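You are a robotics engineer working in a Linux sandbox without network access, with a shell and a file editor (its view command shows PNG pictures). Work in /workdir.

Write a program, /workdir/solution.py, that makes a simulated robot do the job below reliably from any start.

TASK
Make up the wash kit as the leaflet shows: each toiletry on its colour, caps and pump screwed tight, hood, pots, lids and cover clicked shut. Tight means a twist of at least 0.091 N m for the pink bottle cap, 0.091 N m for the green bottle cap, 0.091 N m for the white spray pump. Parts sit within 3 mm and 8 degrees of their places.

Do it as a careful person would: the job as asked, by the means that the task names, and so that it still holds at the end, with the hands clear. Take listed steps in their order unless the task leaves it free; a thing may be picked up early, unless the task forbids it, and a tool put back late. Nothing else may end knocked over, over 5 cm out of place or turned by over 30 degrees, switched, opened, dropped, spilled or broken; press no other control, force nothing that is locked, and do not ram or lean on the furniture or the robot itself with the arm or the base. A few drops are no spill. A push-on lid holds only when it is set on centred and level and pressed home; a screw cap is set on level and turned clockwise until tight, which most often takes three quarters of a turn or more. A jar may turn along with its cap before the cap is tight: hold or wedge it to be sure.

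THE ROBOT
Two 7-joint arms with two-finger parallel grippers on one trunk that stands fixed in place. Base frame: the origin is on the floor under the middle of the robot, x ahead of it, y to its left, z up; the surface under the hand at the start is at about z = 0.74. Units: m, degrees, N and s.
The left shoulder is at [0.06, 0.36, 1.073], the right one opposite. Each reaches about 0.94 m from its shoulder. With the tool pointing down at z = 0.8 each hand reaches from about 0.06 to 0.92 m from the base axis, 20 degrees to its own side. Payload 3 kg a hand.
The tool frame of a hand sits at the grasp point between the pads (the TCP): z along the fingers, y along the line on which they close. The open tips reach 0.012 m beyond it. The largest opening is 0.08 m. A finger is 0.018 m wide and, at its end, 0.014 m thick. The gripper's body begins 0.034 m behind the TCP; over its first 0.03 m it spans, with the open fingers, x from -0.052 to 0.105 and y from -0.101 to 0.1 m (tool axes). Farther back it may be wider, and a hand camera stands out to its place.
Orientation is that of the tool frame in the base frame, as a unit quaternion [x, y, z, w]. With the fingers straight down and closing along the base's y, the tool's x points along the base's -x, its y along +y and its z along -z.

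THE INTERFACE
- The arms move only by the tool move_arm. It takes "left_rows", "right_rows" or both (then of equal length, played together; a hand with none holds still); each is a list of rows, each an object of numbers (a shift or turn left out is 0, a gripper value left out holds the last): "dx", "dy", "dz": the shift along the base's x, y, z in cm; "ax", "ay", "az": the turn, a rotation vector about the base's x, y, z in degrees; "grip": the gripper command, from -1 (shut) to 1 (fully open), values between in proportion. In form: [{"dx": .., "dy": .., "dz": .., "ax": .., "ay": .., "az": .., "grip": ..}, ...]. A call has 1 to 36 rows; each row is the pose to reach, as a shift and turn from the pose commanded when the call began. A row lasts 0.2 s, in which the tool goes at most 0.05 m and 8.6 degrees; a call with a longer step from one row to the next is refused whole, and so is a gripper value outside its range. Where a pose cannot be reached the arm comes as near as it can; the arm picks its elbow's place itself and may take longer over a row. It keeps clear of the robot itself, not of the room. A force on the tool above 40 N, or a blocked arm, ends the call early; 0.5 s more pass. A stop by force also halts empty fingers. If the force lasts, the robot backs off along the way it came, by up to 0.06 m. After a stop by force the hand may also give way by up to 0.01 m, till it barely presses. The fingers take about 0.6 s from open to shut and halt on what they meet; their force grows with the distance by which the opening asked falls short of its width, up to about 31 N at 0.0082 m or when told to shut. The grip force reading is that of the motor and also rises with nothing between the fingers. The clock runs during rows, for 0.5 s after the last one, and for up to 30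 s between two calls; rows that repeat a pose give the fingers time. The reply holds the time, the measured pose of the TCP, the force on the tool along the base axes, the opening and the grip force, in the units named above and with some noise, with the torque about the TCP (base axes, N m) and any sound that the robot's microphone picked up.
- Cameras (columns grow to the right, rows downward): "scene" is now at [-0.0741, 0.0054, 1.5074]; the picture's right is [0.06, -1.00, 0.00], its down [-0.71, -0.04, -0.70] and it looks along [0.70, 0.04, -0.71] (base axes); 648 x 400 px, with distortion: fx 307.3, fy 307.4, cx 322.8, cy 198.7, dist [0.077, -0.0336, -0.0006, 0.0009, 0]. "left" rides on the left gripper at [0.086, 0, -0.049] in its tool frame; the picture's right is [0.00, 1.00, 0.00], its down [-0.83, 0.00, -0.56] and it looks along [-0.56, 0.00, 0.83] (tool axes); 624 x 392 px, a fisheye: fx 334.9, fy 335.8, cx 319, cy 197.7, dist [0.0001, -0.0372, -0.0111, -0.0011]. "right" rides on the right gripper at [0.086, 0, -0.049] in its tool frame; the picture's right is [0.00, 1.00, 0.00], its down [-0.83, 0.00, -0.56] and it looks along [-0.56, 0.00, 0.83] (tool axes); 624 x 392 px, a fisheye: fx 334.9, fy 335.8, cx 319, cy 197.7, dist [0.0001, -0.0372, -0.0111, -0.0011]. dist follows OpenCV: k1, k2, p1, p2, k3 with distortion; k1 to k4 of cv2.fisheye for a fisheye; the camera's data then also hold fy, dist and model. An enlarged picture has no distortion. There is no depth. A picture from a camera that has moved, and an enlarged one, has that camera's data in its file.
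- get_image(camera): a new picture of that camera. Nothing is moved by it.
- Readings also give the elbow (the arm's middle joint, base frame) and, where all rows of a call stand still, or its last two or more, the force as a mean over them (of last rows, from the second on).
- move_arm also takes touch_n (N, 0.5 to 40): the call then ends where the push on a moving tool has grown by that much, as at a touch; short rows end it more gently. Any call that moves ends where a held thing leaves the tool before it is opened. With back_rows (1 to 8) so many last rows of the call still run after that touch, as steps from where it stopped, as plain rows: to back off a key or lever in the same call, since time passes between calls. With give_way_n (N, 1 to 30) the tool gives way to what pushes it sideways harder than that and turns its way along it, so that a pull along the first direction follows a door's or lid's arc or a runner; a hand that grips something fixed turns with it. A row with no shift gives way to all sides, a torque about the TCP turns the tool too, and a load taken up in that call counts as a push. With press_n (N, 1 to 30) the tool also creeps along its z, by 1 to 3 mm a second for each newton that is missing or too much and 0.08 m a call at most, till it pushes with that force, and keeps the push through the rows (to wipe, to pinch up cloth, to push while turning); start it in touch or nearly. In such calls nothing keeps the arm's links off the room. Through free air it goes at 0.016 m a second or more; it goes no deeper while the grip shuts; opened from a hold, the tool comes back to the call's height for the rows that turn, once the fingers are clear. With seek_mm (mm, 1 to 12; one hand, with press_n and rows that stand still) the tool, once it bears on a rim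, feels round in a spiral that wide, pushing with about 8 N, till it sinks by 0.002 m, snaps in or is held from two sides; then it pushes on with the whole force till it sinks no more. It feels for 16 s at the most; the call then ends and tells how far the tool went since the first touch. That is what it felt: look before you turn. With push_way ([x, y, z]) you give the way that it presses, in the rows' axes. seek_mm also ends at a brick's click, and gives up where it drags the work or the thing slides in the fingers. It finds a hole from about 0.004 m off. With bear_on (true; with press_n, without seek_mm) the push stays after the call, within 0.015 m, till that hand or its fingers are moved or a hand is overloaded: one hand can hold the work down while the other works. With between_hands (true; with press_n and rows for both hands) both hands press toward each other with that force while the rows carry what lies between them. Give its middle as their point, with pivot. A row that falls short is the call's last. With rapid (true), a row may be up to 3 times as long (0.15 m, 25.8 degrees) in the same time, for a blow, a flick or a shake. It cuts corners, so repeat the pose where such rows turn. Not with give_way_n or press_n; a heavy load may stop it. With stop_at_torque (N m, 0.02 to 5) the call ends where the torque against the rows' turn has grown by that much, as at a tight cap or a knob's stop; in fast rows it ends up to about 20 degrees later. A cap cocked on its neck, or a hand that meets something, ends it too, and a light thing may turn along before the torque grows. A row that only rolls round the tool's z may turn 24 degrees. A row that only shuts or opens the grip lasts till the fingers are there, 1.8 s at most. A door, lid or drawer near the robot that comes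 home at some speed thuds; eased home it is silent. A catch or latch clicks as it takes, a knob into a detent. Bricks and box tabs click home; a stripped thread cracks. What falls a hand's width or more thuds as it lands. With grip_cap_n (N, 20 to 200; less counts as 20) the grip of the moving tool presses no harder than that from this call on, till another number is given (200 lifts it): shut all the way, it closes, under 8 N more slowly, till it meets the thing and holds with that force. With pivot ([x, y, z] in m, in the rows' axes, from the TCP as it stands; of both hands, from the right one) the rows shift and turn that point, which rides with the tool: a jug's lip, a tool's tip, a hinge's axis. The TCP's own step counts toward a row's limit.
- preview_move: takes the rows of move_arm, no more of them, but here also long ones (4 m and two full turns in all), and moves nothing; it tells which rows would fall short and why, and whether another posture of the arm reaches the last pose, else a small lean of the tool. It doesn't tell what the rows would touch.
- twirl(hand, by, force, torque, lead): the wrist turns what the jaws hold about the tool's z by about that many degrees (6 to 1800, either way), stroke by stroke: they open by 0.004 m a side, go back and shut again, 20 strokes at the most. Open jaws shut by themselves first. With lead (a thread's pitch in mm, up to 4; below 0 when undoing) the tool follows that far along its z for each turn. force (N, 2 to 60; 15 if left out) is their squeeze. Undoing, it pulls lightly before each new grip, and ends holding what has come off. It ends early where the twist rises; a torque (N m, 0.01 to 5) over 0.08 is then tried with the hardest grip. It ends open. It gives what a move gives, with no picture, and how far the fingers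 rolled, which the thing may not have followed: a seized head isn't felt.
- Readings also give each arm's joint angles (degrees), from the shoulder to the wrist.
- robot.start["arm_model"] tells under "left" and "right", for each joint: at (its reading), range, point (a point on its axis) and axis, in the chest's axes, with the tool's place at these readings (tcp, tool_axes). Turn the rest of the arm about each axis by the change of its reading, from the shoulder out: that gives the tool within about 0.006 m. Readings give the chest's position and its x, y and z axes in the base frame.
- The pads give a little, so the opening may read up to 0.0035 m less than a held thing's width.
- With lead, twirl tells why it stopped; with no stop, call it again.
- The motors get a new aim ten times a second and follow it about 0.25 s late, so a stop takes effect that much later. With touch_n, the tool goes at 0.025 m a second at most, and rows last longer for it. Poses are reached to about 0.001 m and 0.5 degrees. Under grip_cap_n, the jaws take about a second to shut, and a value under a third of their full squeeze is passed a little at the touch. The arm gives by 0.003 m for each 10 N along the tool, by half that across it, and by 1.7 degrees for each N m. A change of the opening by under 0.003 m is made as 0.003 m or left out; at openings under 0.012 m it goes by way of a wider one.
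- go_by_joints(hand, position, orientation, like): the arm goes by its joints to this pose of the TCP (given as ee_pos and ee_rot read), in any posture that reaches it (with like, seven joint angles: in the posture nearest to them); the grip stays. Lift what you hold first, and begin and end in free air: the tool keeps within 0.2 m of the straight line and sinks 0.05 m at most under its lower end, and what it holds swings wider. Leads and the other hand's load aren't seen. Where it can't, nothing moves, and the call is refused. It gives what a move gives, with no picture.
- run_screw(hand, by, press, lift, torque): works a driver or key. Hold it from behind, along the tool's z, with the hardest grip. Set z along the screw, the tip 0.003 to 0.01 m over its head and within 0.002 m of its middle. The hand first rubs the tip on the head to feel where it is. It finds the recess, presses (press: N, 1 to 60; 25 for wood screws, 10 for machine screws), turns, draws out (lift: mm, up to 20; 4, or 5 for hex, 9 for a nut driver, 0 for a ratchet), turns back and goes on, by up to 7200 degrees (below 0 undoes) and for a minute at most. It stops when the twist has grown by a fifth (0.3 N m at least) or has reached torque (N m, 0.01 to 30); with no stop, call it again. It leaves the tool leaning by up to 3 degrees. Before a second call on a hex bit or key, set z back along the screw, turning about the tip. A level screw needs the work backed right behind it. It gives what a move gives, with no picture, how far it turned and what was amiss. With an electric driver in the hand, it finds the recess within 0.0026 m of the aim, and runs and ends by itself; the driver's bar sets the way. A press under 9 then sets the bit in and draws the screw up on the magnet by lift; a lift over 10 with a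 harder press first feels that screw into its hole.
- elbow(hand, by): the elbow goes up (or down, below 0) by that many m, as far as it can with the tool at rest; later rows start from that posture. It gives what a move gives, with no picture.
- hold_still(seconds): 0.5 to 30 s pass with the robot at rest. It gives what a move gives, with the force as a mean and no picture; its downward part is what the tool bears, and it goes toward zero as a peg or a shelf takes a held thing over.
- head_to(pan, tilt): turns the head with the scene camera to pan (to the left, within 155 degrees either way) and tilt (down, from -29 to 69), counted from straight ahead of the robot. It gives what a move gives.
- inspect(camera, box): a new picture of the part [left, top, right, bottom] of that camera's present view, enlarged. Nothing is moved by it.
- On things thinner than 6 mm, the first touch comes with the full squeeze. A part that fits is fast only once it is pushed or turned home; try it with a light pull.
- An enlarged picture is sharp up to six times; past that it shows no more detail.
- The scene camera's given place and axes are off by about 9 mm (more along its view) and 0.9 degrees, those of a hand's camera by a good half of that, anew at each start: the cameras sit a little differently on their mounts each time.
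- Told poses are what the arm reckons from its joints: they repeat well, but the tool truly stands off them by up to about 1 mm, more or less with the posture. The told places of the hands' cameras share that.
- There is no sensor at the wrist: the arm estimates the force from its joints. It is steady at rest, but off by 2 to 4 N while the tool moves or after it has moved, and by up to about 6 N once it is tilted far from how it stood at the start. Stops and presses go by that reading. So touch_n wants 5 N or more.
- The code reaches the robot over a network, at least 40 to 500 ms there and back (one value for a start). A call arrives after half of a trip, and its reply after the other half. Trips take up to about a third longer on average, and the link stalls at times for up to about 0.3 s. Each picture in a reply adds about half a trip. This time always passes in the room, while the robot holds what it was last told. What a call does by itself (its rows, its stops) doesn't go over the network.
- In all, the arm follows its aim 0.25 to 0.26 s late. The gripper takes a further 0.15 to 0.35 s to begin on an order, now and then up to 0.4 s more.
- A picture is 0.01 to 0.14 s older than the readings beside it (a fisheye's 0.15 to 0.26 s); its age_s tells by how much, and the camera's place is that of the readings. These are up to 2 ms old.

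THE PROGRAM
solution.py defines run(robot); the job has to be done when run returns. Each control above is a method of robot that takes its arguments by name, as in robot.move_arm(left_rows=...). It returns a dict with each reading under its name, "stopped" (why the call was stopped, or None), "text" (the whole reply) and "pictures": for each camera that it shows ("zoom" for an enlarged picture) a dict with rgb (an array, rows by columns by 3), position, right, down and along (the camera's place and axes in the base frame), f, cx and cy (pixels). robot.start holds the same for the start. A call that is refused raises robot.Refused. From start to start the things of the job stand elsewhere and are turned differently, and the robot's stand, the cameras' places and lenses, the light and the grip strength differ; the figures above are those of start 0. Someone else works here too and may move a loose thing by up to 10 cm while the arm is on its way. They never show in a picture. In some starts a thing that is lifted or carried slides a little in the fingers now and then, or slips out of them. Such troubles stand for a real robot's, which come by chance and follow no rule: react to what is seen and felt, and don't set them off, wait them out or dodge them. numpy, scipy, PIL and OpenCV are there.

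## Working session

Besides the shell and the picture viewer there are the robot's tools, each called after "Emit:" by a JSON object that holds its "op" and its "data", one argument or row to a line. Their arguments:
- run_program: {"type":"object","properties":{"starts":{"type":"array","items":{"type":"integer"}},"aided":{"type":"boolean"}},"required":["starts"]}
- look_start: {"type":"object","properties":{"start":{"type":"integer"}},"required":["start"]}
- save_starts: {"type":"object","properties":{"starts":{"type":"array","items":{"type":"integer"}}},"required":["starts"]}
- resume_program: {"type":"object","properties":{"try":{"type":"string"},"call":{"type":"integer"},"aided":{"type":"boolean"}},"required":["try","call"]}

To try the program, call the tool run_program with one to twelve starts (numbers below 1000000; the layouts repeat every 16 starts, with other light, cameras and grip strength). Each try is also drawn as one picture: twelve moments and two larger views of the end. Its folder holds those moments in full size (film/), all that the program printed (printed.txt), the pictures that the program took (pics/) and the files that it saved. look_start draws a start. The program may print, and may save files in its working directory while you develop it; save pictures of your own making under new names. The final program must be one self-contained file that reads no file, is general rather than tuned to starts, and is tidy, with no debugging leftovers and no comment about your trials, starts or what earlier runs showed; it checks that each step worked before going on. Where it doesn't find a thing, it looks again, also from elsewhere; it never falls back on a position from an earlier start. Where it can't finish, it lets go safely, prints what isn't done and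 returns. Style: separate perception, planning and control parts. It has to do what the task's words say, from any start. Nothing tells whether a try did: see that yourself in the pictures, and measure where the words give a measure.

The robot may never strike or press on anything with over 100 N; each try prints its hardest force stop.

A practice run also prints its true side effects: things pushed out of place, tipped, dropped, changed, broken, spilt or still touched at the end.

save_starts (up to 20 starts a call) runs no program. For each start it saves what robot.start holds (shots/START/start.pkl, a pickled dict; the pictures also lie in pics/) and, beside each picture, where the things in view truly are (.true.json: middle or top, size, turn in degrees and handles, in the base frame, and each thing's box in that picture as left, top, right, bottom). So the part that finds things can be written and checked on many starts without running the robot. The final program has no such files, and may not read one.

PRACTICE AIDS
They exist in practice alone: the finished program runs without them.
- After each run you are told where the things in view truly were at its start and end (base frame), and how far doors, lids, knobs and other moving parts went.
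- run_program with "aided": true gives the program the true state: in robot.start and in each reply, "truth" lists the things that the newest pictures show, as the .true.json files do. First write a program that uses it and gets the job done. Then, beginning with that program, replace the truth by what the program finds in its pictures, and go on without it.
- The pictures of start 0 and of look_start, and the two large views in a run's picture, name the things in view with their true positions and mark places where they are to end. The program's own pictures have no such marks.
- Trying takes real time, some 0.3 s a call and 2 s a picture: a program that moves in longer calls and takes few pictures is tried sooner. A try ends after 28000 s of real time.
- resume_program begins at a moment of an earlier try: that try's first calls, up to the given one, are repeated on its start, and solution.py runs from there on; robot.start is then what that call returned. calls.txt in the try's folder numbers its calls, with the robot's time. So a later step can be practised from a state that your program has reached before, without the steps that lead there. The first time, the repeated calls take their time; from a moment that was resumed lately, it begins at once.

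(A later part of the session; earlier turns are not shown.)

View /workdir/pics/m.png

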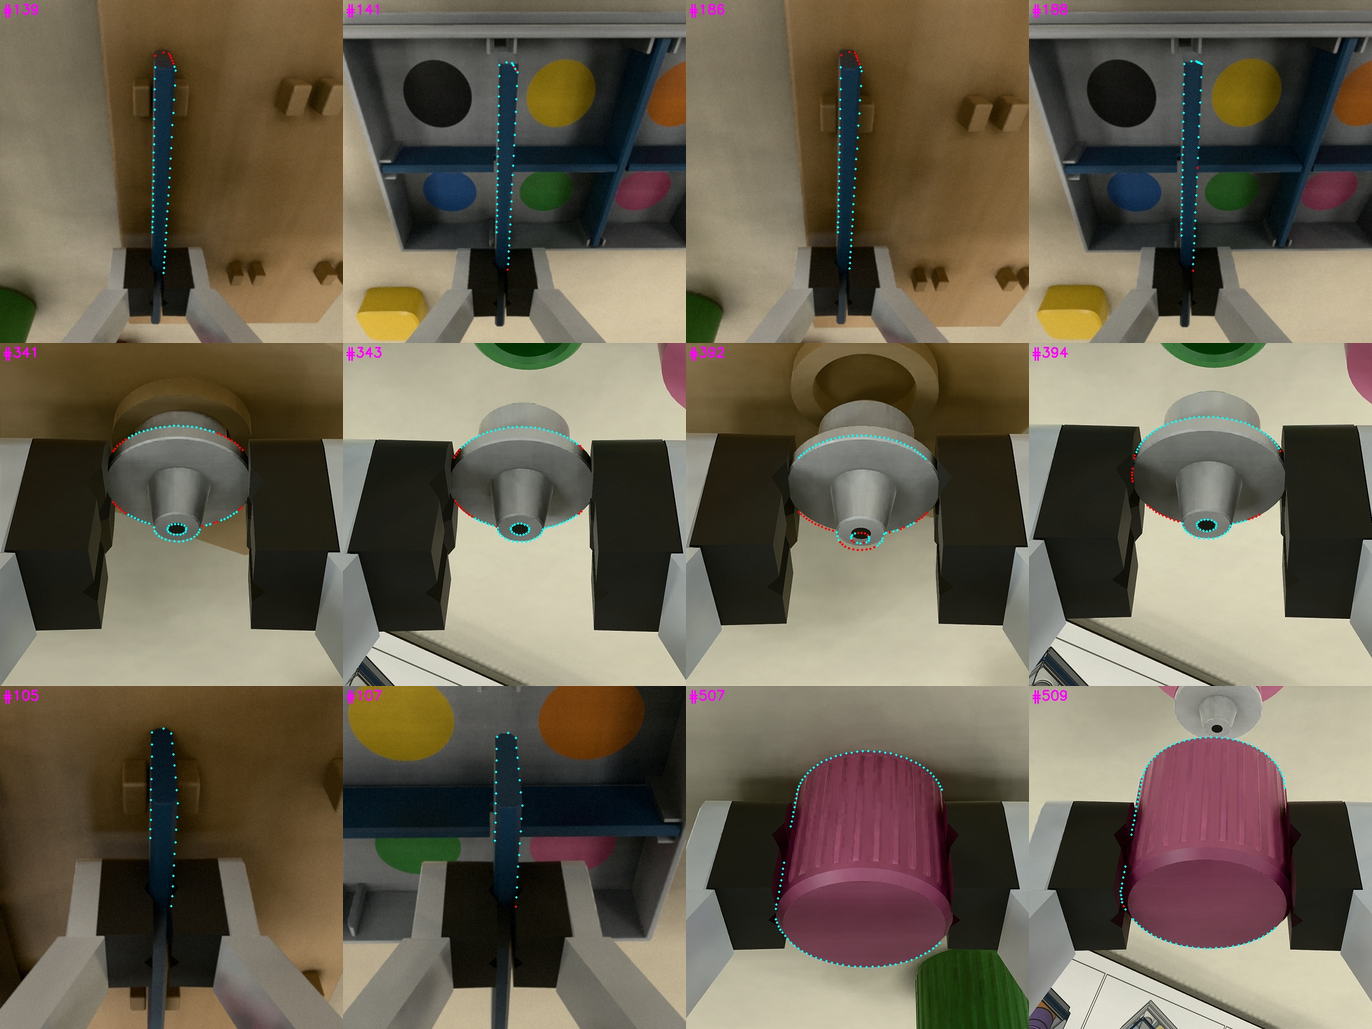

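```bash
cd /workdir; wc -l src/*.py dev/*.py; cat mk.sh build.sh
```

```text
    96 src/0_head.py
   166 src/1_parts.py
   378 src/2_perception.py
   395 src/3_planning.py
   519 src/4_control.py
   153 src/5_job.py
    60 dev/calx.py
    17 dev/ck.py
    18 dev/col.py
    11 dev/col2.py
    82 dev/devrun.py
    22 dev/e_lid.py
    27 dev/e_lid2.py
    25 dev/geo1.py
    30 dev/geo2.py
    41 dev/geo3.py
    27 dev/geo4.py
    74 dev/geox.py
    18 dev/lay.py
    27 dev/leaf.py
    51 dev/lib0.py
    11 dev/mont.py
    22 dev/t1.py
    29 dev/t2.py
    28 dev/t3.py
    11 dev/t4.py
    17 dev/t5.py
    18 dev/tp.py
     7 dev/truth.py
    19 dev/x1.py
  2399 total
#!/bin/bash
# mk.sh LAST [checkpoint] [extra file]
cd /workdir; cat src/[0-9]*.py dev/devrun.py $3 > solution.py
if [ -n "$2" ]; then echo "RESUME='/workdir/$2'" >> solution.py; else echo "RESUME=None" >> solution.py; fi
echo "LAST=$1" >> solution.py; python3 -m py_compile solution.py
#!/bin/bash
# build.sh [extra dev file]: concatenates src into solution.py
cd /workdir; cat src/[0-9]*.py "$@" > solution.py; python3 -m py_compile solution.py
```

```bash
cd /workdir; cat src/0_head.py src/1_parts.py
```

```text
"""Makes up the travel wash kit in the leaflet's order, with two arms and their hand cameras.

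Lengths are in mm, angles in degrees; a pose is a 4 x 4 matrix in the base frame.
The parts: geometry, the kit's shapes, perception, planning, control, and the job itself.
"""
import itertools
from dataclasses import dataclass, replace

import cv2
import numpy as np
from scipy.ndimage import gaussian_filter1d, maximum_filter1d, uniform_filter1d
from scipy.optimize import least_squares
from scipy.spatial.transform import Rotation


class Trouble(Exception):
    """A step did not work out."""


class Missing(Trouble):
    """A thing is not where it was."""

    def __init__(self, name):
        super().__init__(f"the {name} is not where it was")
        self.name = name


# ======================================================================================
# Geometry
# ======================================================================================

def turn(axes, angles):
    return Rotation.from_euler(axes, angles, degrees=True).as_matrix()


def make_pose(place=(0, 0, 0), rotation=np.eye(3)):
    pose = np.eye(4)
    pose[:3, :3], pose[:3, 3] = rotation, place
    return pose


def upright(x=0.0, y=0.0, z=0.0, yaw=0.0):
    return make_pose((x, y, z), turn("z", yaw))


def twist(vector):
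    """The pose that shifts by vector[:3] and turns by the rotation vector vector[3:]."""
    return make_pose(vector[:3], Rotation.from_rotvec(vector[3:6], degrees=True).as_matrix())


def apply(pose, points):
    return np.asarray(points, float) @ pose[:3, :3].T + pose[:3, 3]


def inverse(pose):
    return make_pose(-pose[:3, 3] @ pose[:3, :3], pose[:3, :3].T)


def raised(pose, height):
    return upright(z=height) @ pose


def yaw_of(pose):
    return np.degrees(np.arctan2(pose[1, 0] - pose[0, 1], pose[0, 0] + pose[1, 1]))


def righted(pose):
    return upright(*pose[:3, 3], yaw_of(pose))


def tilt_of(pose):
    return np.degrees(np.arccos(np.clip(pose[2, 2], -1, 1)))


def wrap(angle, period=360):
    return (angle + period / 2) % period - period / 2


def distance(a, b):
    return np.linalg.norm(a[:3, 3] - b[:3, 3])


def offset(a, b):
    """How far apart two poses are, seen from above."""
    return np.linalg.norm(a[:2, 3] - b[:2, 3])


def turn_between(a, b):
    """The rotation vector, in base axes, that takes pose a to pose b."""
    return Rotation.from_matrix(b[:3, :3] @ a[:3, :3].T).as_rotvec(degrees=True)


def ramp(value, zero, one):
    return np.clip((value - zero) / (one - zero), 0, 1)


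# ======================================================================================
# The kit: each shape stands on its own z = 0, turned as in the case (x along the rows)
# ======================================================================================

NOMINAL_TABLE = 740.0
FLOOR, RIM, LEDGE = 4.0, 24.0, 13.4
DOT_RADIUS = 14.95
CELLS = {"pink": (-54, 27), "green": (0, 27), "blue": (54, 27),
         "orange": (-54, -27), "yellow": (0, -27), "black": (54, -27)}
SQUARE = 5


def ring(z, a, b=None, power=2, centre=(0, 0)):
    """A level outline: an ellipse, or with a higher power a rounded square."""
    angle = np.linspace(0, 2 * np.pi, 48, endpoint=False)
    c, s = np.cos(angle), np.sin(angle)
    size = (abs(c) ** power + abs(s) ** power) ** (-1 / power)
    return np.c_[centre[0] + a * size * c, centre[1] + (b or a) * size * s, np.full(48, z)]


def rectangle(z, a, b, centre=(0, 0)):
    return np.array([(centre[0] + i * a, centre[1] + j * b, z) for i, j in ((1, 1), (-1, 1), (-1, -1), (1, -1))], float)


def lathe(*profile, power=2):
    """A convex piece from (z, half width[, half depth]) steps."""
    return np.array([ring(*step, power=power) for step in profile])


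def block(z0, z1, a, b, centre=(0, 0)):
    return np.array([rectangle(z0, a, b, centre), rectangle(z1, a, b, centre)])


def frame_bars(z0, z1, a, b, thickness):
    h = thickness / 2
    return ([block(z0, z1, a, h, (0, s * (b - h))) for s in (1, -1)]
            + [block(z0, z1, h, b, (s * (a - h), 0)) for s in (1, -1)])


def resample(loop, step):
    """Points at even steps round a closed line."""
    closed = np.vstack([loop, loop[:1]])
    run = np.r_[0, np.cumsum(np.linalg.norm(np.diff(closed, axis=0), axis=1))]
    at = np.linspace(0, run[-1], max(4, int(np.ceil(run[-1] / step))), endpoint=False)
    return np.stack([np.interp(at, run, closed[:, k]) for k in range(3)], axis=1)


def surface(pieces, step):
    """Points on the sides and tops of convex pieces."""
    loops = []
    for piece in pieces:
        rings = list(piece) + [0 * piece[-1] + piece[-1].mean(axis=0)]
        for low, high in zip(rings, rings[1:]):
            count = int(np.ceil(np.linalg.norm(high - low, axis=1).min() / step)) or 1
            loops += [low + (high - low) * k / count for k in range(count)]
    return np.vstack([resample(loop, step) for loop in loops])


class Shape:
    """pieces: convex pieces that show in the colour; rims: (loop, what is inside it), seen from above;
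    others: pieces that only take up room; period: the turn after which its outline is the same (0: round);
    faced: it has a front all the same."""

    def __init__(self, colour, period, pieces, rims=(), others=(), step=3.5, faced=False):
        self.colour, self.period, self.pieces, self.rims = colour, period, list(pieces), list(rims)
        self.symmetry = 360 if faced else period
        self.points = surface(self.pieces + list(others), step)
        corners = np.vstack([p.reshape(-1, 3) for p in self.pieces] + [loop for loop, _ in self.rims])
        self.corners = corners
        self.middle = (corners.min(axis=0) + corners.max(axis=0)) / 2
        self.radius = np.linalg.norm(corners - self.middle, axis=1).max()
        self.height = self.points[:, 2].max()
        self.box = np.c_[self.points.min(axis=0), self.points.max(axis=0)].reshape(1, 6)


def bottle_shape(colour):
    return Shape(colour, 0, [lathe((0, 20), (56.5, 20), (62.5, 10)), lathe((62.5, 10), (73.9, 10), (74.7, 9.2))],
                 [(ring(74.7, 6.9), "hollow")], faced=True)


def pot_shape(colour):
    return Shape(colour, 0, [lathe((0, 21.4), (20.3, 21.6)), lathe((20.3, 18.2), (25.4, 18.2), (26.2, 17.2))],
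                 [(ring(26.2, 15.3), "hollow")])


def cap_shape(colour, radius, height, bevel):
    return Shape(colour, 0, [lathe((0, radius), (height - bevel, radius), (height, radius - bevel))])


def divider_shape(half_length):
    return Shape("blue", 180, [block(0, 18.8, half_length, 1.7)])


CASE = Shape("grey", 360, [],
             [(ring(FLOOR, DOT_RADIUS, centre=cell), colour) for colour, cell in CELLS.items()]
             + [(rectangle(RIM - 0.2, 79.1, 52.05), "hollow")],
             frame_bars(0, RIM, 82, 55, 3) + frame_bars(11, LEDGE, 85.7, 58.6, 3.6))
LONG_DIVIDER, SHORT_DIVIDER = divider_shape(78.5), divider_shape(51.5)
NOZZLE = Shape("white", 0, [lathe((8.0, 10), (9.7, 10)), lathe((9.7, 4.6), (16.1, 2.9))],
               [(ring(16.2, 1.2), "hollow")], [lathe((0, 6.9), (8, 6.9))], step=2.5)
PUMP = Shape("white", 0, [lathe((53.5, 13.6), (68.4, 13.7)), lathe((68.4, 9), (73.7, 9)), lathe((73.7, 6.5), (86.2, 6.5))],
             others=[lathe((0, 2), (53.5, 2))])
HOLDER = Shape("yellow", 90, [lathe((0, 22.8), (8.3, 23), power=SQUARE),
                              lathe((8.3, 20.3), (14.8, 20.3), (15.5, 19.5), power=SQUARE)],
               [(ring(15.4, 17.4, power=SQUARE), "hollow")])
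SOAP = Shape("soap", 90, [lathe((0, 13.4), (3, 16.4), (18.1, 16.4), (21.1, 13.4), power=SQUARE)])
SOAP_LID = Shape("yellow", 90, [lathe((0, 23.1), (19.3, 23.2), (20.9, 21.6), power=SQUARE)])
TUBE = Shape("black", 180, [lathe((37, 13.1, 12.2), (52, 14.2, 9.7)), lathe((52, 14.2, 9.7), (68, 16.5, 5.7)),
                            lathe((68, 16.5, 5.7), (84, 19, 1))],
             others=[lathe((0, 16.5), (15, 14.5), (17, 13), (37, 13)), block(84, 89, 19, 1)], faced=True)
COVER = Shape("blue", 180, [block(98.3, 114.4, 29, 6.4)], others=[block(0, 98.3, 85.8, 58.9)], step=6)
RACK = Shape("wood", 360, [block(0, 8, 96, 58)], step=6)
STAND = Shape("wood", 360, [block(0, 8, 96, 26)], others=[lathe((8, 8), (65, 8)) + (67, 0, 0)], step=5)
RACK_PITCH = 40.0
LEAFLET_SLOPE = np.array([130.0, 0.0, 268.0])

SHAPES = {
    "long divider": LONG_DIVIDER, "first short divider": SHORT_DIVIDER, "second short divider": SHORT_DIVIDER,
    "pink bottle": bottle_shape("pink"), "green bottle": bottle_shape("green"), "blue bottle": bottle_shape("blue"),
    "first nozzle": NOZZLE, "second nozzle": NOZZLE, "pump": PUMP,
    "pink cap": cap_shape("pink", 13.7, 22.9, 1), "green cap": cap_shape("green", 13.7, 22.9, 1),
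    "hood": cap_shape("blue", 11.8, 22.7, 0.8),
    "orange pot": pot_shape("orange"), "soap holder": HOLDER, "tube": TUBE,
    "soap": SOAP, "purple pot": pot_shape("purple"),
    "soap lid": SOAP_LID, "pot lid": cap_shape("purple", 21.7, 12.3, 1.7), "cover": COVER,
    "case": CASE, "rack": RACK, "stand": STAND,
}
RACK_HEIGHT = {LONG_DIVIDER: 8.0, SHORT_DIVIDER: 8.0, NOZZLE: 8.0, PUMP: 12.0}


@dataclass
class Fitting:
    """How a part goes onto its base. entry: how far above its seat it has to be in line; rest: how far above
    it it lies before it is fastened; handle: the part by which it can be lifted afterwards, with all under it."""
    base: str
    seat: np.ndarray
    entry: float
    fastening: str = None
    rest: float = 0.0
    handle: str = None


def in_cell(colour, handle=None):
    return Fitting("case", upright(*CELLS[colour], FLOOR), RIM - FLOOR, handle=handle)


FITTINGS = {
    "long divider": Fitting("case", upright(z=FLOOR), RIM - FLOOR),
    "first short divider": Fitting("case", upright(-27, 0, FLOOR, 90), RIM - FLOOR),
    "second short divider": Fitting("case", upright(27, 0, FLOOR, 90), RIM - FLOOR),
    "pink bottle": in_cell("pink"), "green bottle": in_cell("green"), "blue bottle": in_cell("blue"),
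    "first nozzle": Fitting("pink bottle", upright(z=66.7), 8, "push", 1),
    "second nozzle": Fitting("green bottle", upright(z=66.7), 8, "push", 1),
    "pump": Fitting("blue bottle", upright(z=9.5), 66, "screw", 5, "pump"),
    "pink cap": Fitting("pink bottle", upright(z=63), 20, "screw", 5.5, "pink cap"),
    "green cap": Fitting("green bottle", upright(z=63), 20, "screw", 5.5, "green cap"),
    "hood": Fitting("pump", upright(z=68.4), 18, "click", 1, "hood"),
    "soap holder": in_cell("yellow"), "orange pot": in_cell("orange"), "tube": in_cell("black", "tube"),
    "soap": Fitting("soap holder", upright(z=2), 14),
    "purple pot": Fitting("orange pot", upright(z=20.3), 6, "click", 1, "purple pot"),
    "soap lid": Fitting("soap holder", upright(z=8.3), 15, "press", 1),
    "pot lid": Fitting("purple pot", upright(z=20.3), 6, "press", 1, "purple pot"),
    "cover": Fitting("case", upright(z=LEDGE), 92, "click", 1.3),
}
```

```bash
cd /workdir; cat src/2_perception.py
```

```text
# ======================================================================================
# Perception
# ======================================================================================

TABLE_TINT = np.array([1.05, 1.0, 0.86], np.float32)
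HUES = {  # hue, its tolerance, least and greatest saturation
    "pink": (340, 20, 0.22, 1.1), "soap": (0, 26, 0.10, 0.36), "green": (120, 35, 0.22, 1.1),
    "blue": (210, 22, 0.26, 1.1), "purple": (275, 30, 0.16, 1.1),
    "orange": (26, 7.5, 0.58, 1.1), "yellow": (47, 8, 0.48, 1.1),
}


def likeness(rgb, colour):
    """0 to 1: how well pixels (balanced, table brightness near 1) show a colour."""
    hsv = cv2.cvtColor(np.ascontiguousarray(rgb, np.float32), cv2.COLOR_RGB2HSV)
    hue, saturation, value = hsv[..., 0], hsv[..., 1], hsv[..., 2]
    if colour == "black":
        return ramp(value, 0.42, 0.30) * ramp(saturation * value, 0.13, 0.08)
    if colour == "white":
        return ramp(saturation, 0.155, 0.115) * ramp(value, 0.5, 0.65)
    if colour == "paper":
        return ramp(saturation, 0.155, 0.125) * ramp(value, 0.8, 0.9)
    middle, tolerance, least, most = HUES[colour]
    return (ramp(abs(wrap(hue - middle)), 1.2 * tolerance, 0.8 * tolerance) * ramp(value, 0.04, 0.1)
            * ramp(saturation, 0.85 * least, 1.15 * least) * ramp(saturation, most + 0.05, most - 0.05))


def told_pose(picture):
    axes = np.array([picture["right"], picture["down"], picture["along"]]).T
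    return make_pose(1000 * np.array(picture["position"]), Rotation.from_matrix(axes).as_matrix())


class Camera:
    """A hand's camera, with what has been learnt of its mount, lens and colour cast."""

    def __init__(self, picture, tool):
        self.lens = picture
        self.told_mount = inverse(tool) @ told_pose(picture)
        self.mount_error, self.focus, self.gain = np.eye(4), 1.0, None

    @property
    def mount(self):
        return self.told_mount @ self.mount_error

    def balance(self, rgb):
        """Learns the colour cast from a picture that is mostly table."""
        pixels = rgb.reshape(-1, 3).astype(np.float32)
        table = pixels[(pixels.max(axis=1) < 248) & (pixels[:, 1] > 0.7 * np.median(pixels[:, 1]))
                       & (pixels[:, 2] < 0.95 * pixels[:, 1])]
        self.gain = TABLE_TINT / np.median(table / table[:, 1:2], axis=0)

    def box_round(self, tool, points):
        """The part of the fisheye picture that holds the points."""
        local = apply(inverse(tool @ self.mount), points)
        aside = np.hypot(local[:, 0], local[:, 1]) + 1e-9
        angle = np.minimum(np.arctan2(aside, local[:, 2]), 1.0)
        bent = angle * np.polyval(list(self.lens["dist"])[::-1] + [1], angle ** 2)
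        pixels = local[:, :2] * (self.lens["f"] * bent / aside)[:, None] + (self.lens["cx"], self.lens["cy"])
        size = np.array(self.lens["rgb"].shape[1::-1])
        low = np.clip(pixels.min(axis=0), 0, size - 60)
        high = np.clip(np.maximum(pixels.max(axis=0), low + 60), 0, size)
        return [int(v) for v in (*low, *high)]


class View:
    """An enlarged picture, which has no distortion."""

    def __init__(self, picture, camera):
        if camera.gain is None:
            camera.balance(picture["rgb"])
        self.picture, self.camera, self.told = picture, camera, told_pose(picture)
        image = cv2.GaussianBlur(picture["rgb"].astype(np.float32), (0, 0), 0.8) * camera.gain
        self.image = image / np.percentile(image[::4, ::4, 1], 80)
        self.size = np.array(image.shape[1::-1])
        self.centre = np.array([picture["cx"], picture["cy"]])

    @property
    def pose(self):
        return self.told @ self.camera.mount_error

    @property
    def focal(self):
        return self.picture["f"] * self.camera.focus

    def project(self, points):
        local = apply(inverse(self.pose), points)
        return self.centre + self.focal * local[..., :2] / np.maximum(local[..., 2:], 5)

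    def depth(self, points):
        return apply(inverse(self.pose), points)[..., 2]

    def scale(self, point):
        """Pixels for each mm at a point."""
        return self.focal / max(self.depth(point), 5)

    def on_level(self, pixel, z):
        eye = self.pose
        ray = eye[:3, :3] @ np.r_[(np.asarray(pixel) - self.centre) / self.focal, 1]
        return eye[:3, 3] + ray * (z - eye[2, 3]) / min(ray[2], -0.05)

    def holds(self, pixels, margin=0):
        return ((pixels >= margin) & (pixels < self.size - margin)).all(axis=-1)

    def sample(self, pixels):
        pixels = pixels.astype(np.float32)
        return cv2.remap(self.image, pixels[..., 0], pixels[..., 1], cv2.INTER_LINEAR, borderMode=cv2.BORDER_REPLICATE)

    def hidden(self, points, clutter):
        """Which of the points lie behind a cloud of other points."""
        if clutter is None or not len(points):
            return np.zeros(len(points), bool)
        cell = 2.5 * self.scale(points.mean(axis=0))
        nearest = np.full((self.size / cell).astype(int) + 1, 1e4, np.float32)
        pixels, depth = self.project(clutter), self.depth(clutter)
        seen = self.holds(pixels) & (depth > 20)
        np.minimum.at(nearest, tuple((pixels[seen] / cell).astype(int).T), depth[seen])
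        nearest = cv2.morphologyEx(nearest, cv2.MORPH_OPEN, np.ones((3, 3)))
        index = (np.clip(self.project(points), 0, self.size - 1) / cell).astype(int)
        return nearest[tuple(index.T)] < self.depth(points) - 4


@dataclass
class Edges:
    """Points on a shape's outline (in its own frame), and where a picture shows them."""
    points: np.ndarray
    normals: np.ndarray
    pixels: np.ndarray
    strength: np.ndarray

    def misfit(self, view, pose):
        """How far, in mm, each point lies outside its edge in the picture."""
        places = apply(pose, self.points)
        return ((view.project(places) - self.pixels) * self.normals).sum(axis=1) * view.depth(places) / view.focal


@dataclass
class Sighting:
    pose: np.ndarray
    support: float
    edges: Edges = None


def outline(view, shape, pose, clutter=None):
    """The points of a shape at which a picture should show edges, their outward normals, and what lies inside."""
    loops = []
    for piece in shape.pieces:
        corners = piece.reshape(-1, 3)
        hull = cv2.convexHull(view.project(apply(pose, corners)).astype(np.float32), returnPoints=False)
        loops.append((corners[hull[:, 0]], shape.colour))
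    hulls = [view.project(apply(pose, loop)).astype(np.float32) for loop, _ in loops]
    points, normals, kinds = [], [], []
    for k, (loop, kind) in enumerate(loops + shape.rims):
        length = np.linalg.norm(loop - np.roll(loop, 1, axis=0), axis=1).sum()
        local = resample(loop, min(shape.radius / 18, length / 16))
        pixels = view.project(apply(pose, local))
        way = np.roll(pixels, -1, axis=0) - np.roll(pixels, 1, axis=0)
        way *= np.sign(cv2.contourArea(pixels.astype(np.float32), True)) / (np.linalg.norm(way, axis=1)[:, None] + 1e-9)
        keep = view.holds(pixels, 4)
        for m, hull in enumerate(hulls if k < len(hulls) else []):
            if m != k:
                keep &= [cv2.pointPolygonTest(hull, tuple(pixel), True) < -1 for pixel in pixels]
        points.append(local[keep])
        normals.append(way[keep, ::-1] * (1, -1))
        kinds += [kind] * keep.sum()
    points, normals, kinds = np.vstack(points), np.vstack(normals), np.array(kinds)
    seen = ~view.hidden(apply(pose, points), clutter)
    return points[seen], normals[seen], kinds[seen]


def edge_scores(view, pixels, normals, kinds, steps):
    """For steps along each normal: how much the picture there looks like the edge that is expected."""
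    strips = view.sample(pixels[:, None] + steps[None, :, None] * normals[:, None])
    slope = gaussian_filter1d(strips, 2, axis=1, order=1) / (uniform_filter1d(strips.max(axis=2), 9, axis=1) + 0.15)[..., None]
    scores = np.linalg.norm(slope, axis=2)
    for kind in set(kinds):
        rows = kinds == kind
        if kind == "hollow":
            scores[rows] *= slope[rows].sum(axis=2) > 0
        else:
            like = uniform_filter1d(likeness(strips[rows], kind), 5, axis=1)
            scores[rows] *= np.roll(like, 6, axis=1) * (1 - 0.7 * np.roll(like, -6, axis=1))
    scores[:, :6] = scores[:, -6:] = 0
    return np.sqrt(scores / (scores + 0.04))


def match_edges(view, shape, pose, span, clutter=None, vote=False):
    """Finds the shape's edges within span mm; with vote, round the common shift that suits most of them."""
    points, normals, kinds = outline(view, shape, pose, clutter)
    if len(points) < 12:
        return None
    pixels = view.project(apply(pose, points))
    reach = max(span * view.scale(apply(pose, shape.middle)), 2.0)
    steps = np.arange(-np.ceil(1.5 * reach) - 4, np.ceil(1.5 * reach) + 4.1, 0.5)
    scores = edge_scores(view, pixels, normals, kinds, steps)
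    rows, expected = np.arange(len(points)), np.zeros(len(points))
    if vote:
        grid = np.linspace(-reach, reach, 21)
        shifts = np.array(list(itertools.product(grid, grid)))
        broad = maximum_filter1d(scores, int(reach / 3) | 1, axis=1)
        columns = np.rint(2 * (shifts @ normals.T - steps[0])).astype(int)
        votes = (broad[rows, columns] ** 2).sum(axis=1) * (1 - 0.05 * (shifts ** 2).sum(axis=1) / reach ** 2)
        expected, reach = normals @ shifts[votes.argmax()], max(reach / 3, 2.0)
    best = (scores * np.exp(-0.5 * ((steps - expected[:, None]) / reach) ** 4)).argmax(axis=1)
    return Edges(points, normals, pixels + steps[best, None] * normals, ramp(scores[rows, best], 0.15, 0.45))


def fit_shape(view, shape, guess, sigma, span, clutter=None, axes=np.eye(3)):
    """Refines a pose on a picture's edges. sigma tells how far it may shift and turn along the given axes."""
    about = make_pose(apply(guess, shape.middle), axes)
    sigma = np.array(sigma, float)
    change = np.zeros(6)

    def moved(vector):
        return about @ twist(vector) @ inverse(about) @ guess

    fine = max(0.25, 1.0 / view.scale(about[:3, 3]))
    for k, width in enumerate((span, max(span / 3, 3 * fine), 3 * fine, 2 * fine)):
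        edges = match_edges(view, shape, moved(change), width, clutter, vote=k == 0)
        if edges is None:
            return Sighting(guess, 0.0)
        for softness in (1.0, 0.5, 0.3, 0.3):
            misfit = edges.misfit(view, moved(change))
            slopes = np.stack([(edges.misfit(view, moved(change + 0.01 * e)) - misfit) / 0.01 for e in np.eye(6)], axis=1)
            weights = edges.strength / (1 + (misfit / (softness * width)) ** 2) ** 2 * 12 / len(misfit) / (0.4 * fine) ** 2
            normal = slopes.T @ (slopes * weights[:, None]) + np.diag(sigma ** -2)
            change -= np.linalg.solve(normal, slopes.T @ (weights * misfit) + change / sigma ** 2)
    close = abs(edges.misfit(view, moved(change))) < 1.6 * fine
    return Sighting(moved(change), float(np.mean(close * edges.strength)), edges)


def standing(shape, shift=10.0, height=0.3):
    """The sigma of a thing that stands on a known level."""
    return shift, shift, height, 0.05, 0.05, 10.0 if shape.period else 0.01


def silhouette(view, shape, pose, shrink):
    """A template that rewards the shape's colour inside its outline and punishes it round about."""
    hulls = [cv2.convexHull(view.project(apply(pose, piece.reshape(-1, 3))).astype(np.float32))[:, 0] * shrink
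             for piece in shape.pieces]
    corner = np.floor(np.vstack(hulls).min(axis=0)) - 5
    inside = np.zeros((np.vstack(hulls).max(axis=0) - corner + 6).astype(int)[::-1], np.uint8)
    for hull in hulls:
        cv2.fillConvexPoly(inside, np.rint(16 * (hull - corner)).astype(np.int32), 1, shift=4)
    border = cv2.dilate(inside, np.ones((9, 9))) - cv2.dilate(inside, np.ones((3, 3)))
    return (inside / inside.sum() - border / border.sum()).astype(np.float32), corner


def rough_places(view, shape, level, yaws):
    """Poses, best first, at which a standing shape covers a patch of its colour."""
    mask = likeness(view.image, shape.colour)
    _, _, stats, centres = cv2.connectedComponentsWithStats((mask > 0.5).astype(np.uint8))
    found = []
    for (left, top, width, height, area), centre in zip(stats[1:], centres[1:]):
        middle = view.on_level(centre, level + shape.middle[2])
        extent = shape.radius * view.scale(middle)
        if area < max(12, 0.03 * extent ** 2) or view.depth(middle) > 900:
            continue
        shrink = min(1.0, max(24 / extent, 1.0 / view.scale(middle)))
        small = cv2.resize(mask, None, fx=shrink, fy=shrink, interpolation=cv2.INTER_AREA)
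        options = []
        for yaw in yaws:
            pose = upright(*middle[:2], level, yaw)
            for _ in range(2):
                template, corner = silhouette(view, shape, pose, shrink)
                rim = np.array(template.shape[::-1])
                if rim.max() > 700:
                    break
                padded = cv2.copyMakeBorder(small, rim[1], rim[1], rim[0], rim[0], cv2.BORDER_CONSTANT)
                low = (np.array([left, top]) * shrink).astype(int)
                high = (np.array([left + width, top + height]) * shrink).astype(int) + 2 * rim
                response = cv2.matchTemplate(padded[low[1]:high[1], low[0]:high[0]], template, cv2.TM_CCORR)
                _, score, _, at = cv2.minMaxLoc(response)
                anchor = apply(pose, shape.middle)
                place = view.on_level(view.project(anchor) + (low + at - rim - corner) / shrink, anchor[2])
                pose = upright(*(place - anchor)[:2]) @ pose
                if np.linalg.norm(place - anchor) < 0.3 * shape.radius:
                    options.append((score, pose))
                    break
        found += sorted(options, key=lambda option: -option[0])[:1]
    return [pose for score, pose in sorted(found, key=lambda option: -option[0]) if score > 0.3]


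def detect(view, shape, level, clutter=None, most=4):
    """Sightings of a standing shape anywhere in a picture, best first."""
    yaws = np.arange(0, shape.period, 270 / shape.radius) - 90 - shape.period / 2 if shape.period else [-90]
    sightings = []
    for pose in rough_places(view, shape, level, yaws)[:most]:
        if view.holds(view.project(apply(pose, shape.corners))).mean() > 0.7:
            sightings.append(fit_shape(view, shape, pose, standing(shape), 4, clutter))
    return sorted(sightings, key=lambda sighting: -sighting.support)


def detect_case(view, level, slack=0.3):
    """The case, found by the pattern of its coloured dots."""
    dots = {}
    for colour in CELLS:
        _, _, stats, centres = cv2.connectedComponentsWithStats((likeness(view.image, colour) > 0.5).astype(np.uint8))
        places = [view.on_level(centre, level + FLOOR) for centre in centres[1:]]
        dots[colour] = [place[:2] for place, area in zip(places, stats[1:, 4]) if 200 < area / view.scale(place) ** 2 < 1200]
    best, best_score = None, 3.0
    for first, second in itertools.combinations(CELLS, 2):
        for a, b in itertools.product(dots[first], dots[second]):
            u, v = b - a, np.subtract(CELLS[second], CELLS[first])
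            yaw = np.degrees(np.arctan2(u[1], u[0]) - np.arctan2(v[1], v[0]))
            pose = upright(*(a + b) / 2, level, yaw) @ upright(*-np.add(CELLS[first], CELLS[second]) / 2)
            score = sum(max([ramp(np.linalg.norm(apply(pose, (*cell, 0))[:2] - dot), 15, 3) for dot in dots[colour]] + [0])
                        for colour, cell in CELLS.items())
            if score > best_score:
                best, best_score = pose, score
    if best is None:
        return None
    walls = apply(best, CASE.points)
    sigma = (10, 10, slack, 0.1 * slack, 0.1 * slack, 5)
    rough = fit_shape(view, CASE, best, sigma, 8, walls)
    return fit_shape(view, CASE, rough.pose, sigma, 2, apply(rough.pose, CASE.points))


def calibrate(camera, sightings, level, slack):
    """Adjusts a camera's mount and focus so that its views of the case agree. Returns the case's pose and the rest error."""
    first = sightings[0][1].pose

    def misfits(values):
        camera.mount_error, camera.focus = twist(values[:6]), 1 + values[6] / 100
        case = upright(values[7], values[8], level + slack * values[9], values[10])
        return np.concatenate([s.edges.misfit(view, case) * s.edges.strength for view, s in sightings] + [values[[6, 9]]])

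    values = np.r_[np.zeros(7), first[:2, 3], 0, yaw_of(first)]
    for softness in (3.0, 0.5, 0.2):
        values = least_squares(misfits, values, loss="soft_l1", f_scale=softness).x
    error = float(np.median(abs(misfits(values))))
    return upright(values[7], values[8], level + slack * values[9], values[10]), error


def confirm(views, shape, pose, clutter):
    """A pose as all the views that show it agree on it, and how well they bear it out."""
    sightings = []
    for view in views:
        corners = apply(pose, shape.corners)
        if (view.holds(view.project(corners)) & ~view.hidden(corners, clutter)).mean() > 0.75:
            sightings.append(fit_shape(view, shape, pose, standing(shape, 2), 3, clutter))
    if not sightings:
        return Sighting(pose, 0.0)
    best = max(sightings, key=lambda sighting: sighting.support)
    return Sighting(best.pose, (sum(s.support for s in sightings) + 0.3) / (len(sightings) + 0.5))


def leaflet_points(views, level):
    """Points on the leaflet, which leans back behind the work: a large patch of paper white."""
    feet = {}
    for view in views:
        _, labels, stats, _ = cv2.connectedComponentsWithStats((likeness(view.image, "paper")[::4, ::4] > 0.5).astype(np.uint8))
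        for label in np.flatnonzero(stats[1:, 4] > 250) + 1:
            places = np.array([view.on_level(4 * pixel[::-1], level) for pixel in np.argwhere(labels == label)])
            if places[:, 0].min() > 800:
                for x, y, _ in places:
                    feet[round(y / 10)] = min(feet.get(round(y / 10), x), x)
    rise = np.linspace(0, 1, 25)[:, None] * LEAFLET_SLOPE
    return np.vstack([np.zeros((0, 3))] + [(x, 10 * k, level) + rise for k, x in feet.items() if x < 1080])


def label_yaw(view, pose, clutter):
    """The yaw of a bottle, from the edges of its label; None if neither shows."""
    angles = np.arange(0, 360, 2.0)
    around = np.c_[np.cos(np.radians(angles)), np.sin(np.radians(angles)), 0 * angles]
    foot = pose[:3, 3]
    points = foot + 20 * around[None] + np.arange(26, 50, 2)[:, None, None] * (0, 0, 1)
    toward = view.pose[:3, 3] - foot
    facing = around[:, :2] @ toward[:2] / np.linalg.norm(toward[:2]) > 0.4
    free = facing & ~view.hidden(points.reshape(-1, 3), clutter).reshape(points.shape[:2]) & view.holds(view.project(points))
    saturation = cv2.cvtColor(view.sample(view.project(points)), cv2.COLOR_RGB2HSV)[..., 1]
    seen = free.sum(axis=0) >= 4
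    white = ramp((ramp(saturation, 0.3, 0.2) * free).sum(axis=0) / np.maximum(free.sum(axis=0), 1), 0.15, 0.45)
    if not 4 < white[seen].sum() < seen.sum() - 3:
        return None
    errors = [abs((abs(wrap(angles - centre)) < 52) - white)[seen].sum() for centre in np.arange(360)]
    return wrap(np.argmin(gaussian_filter1d(errors, 1.5, mode="wrap")) + 90.0)
```

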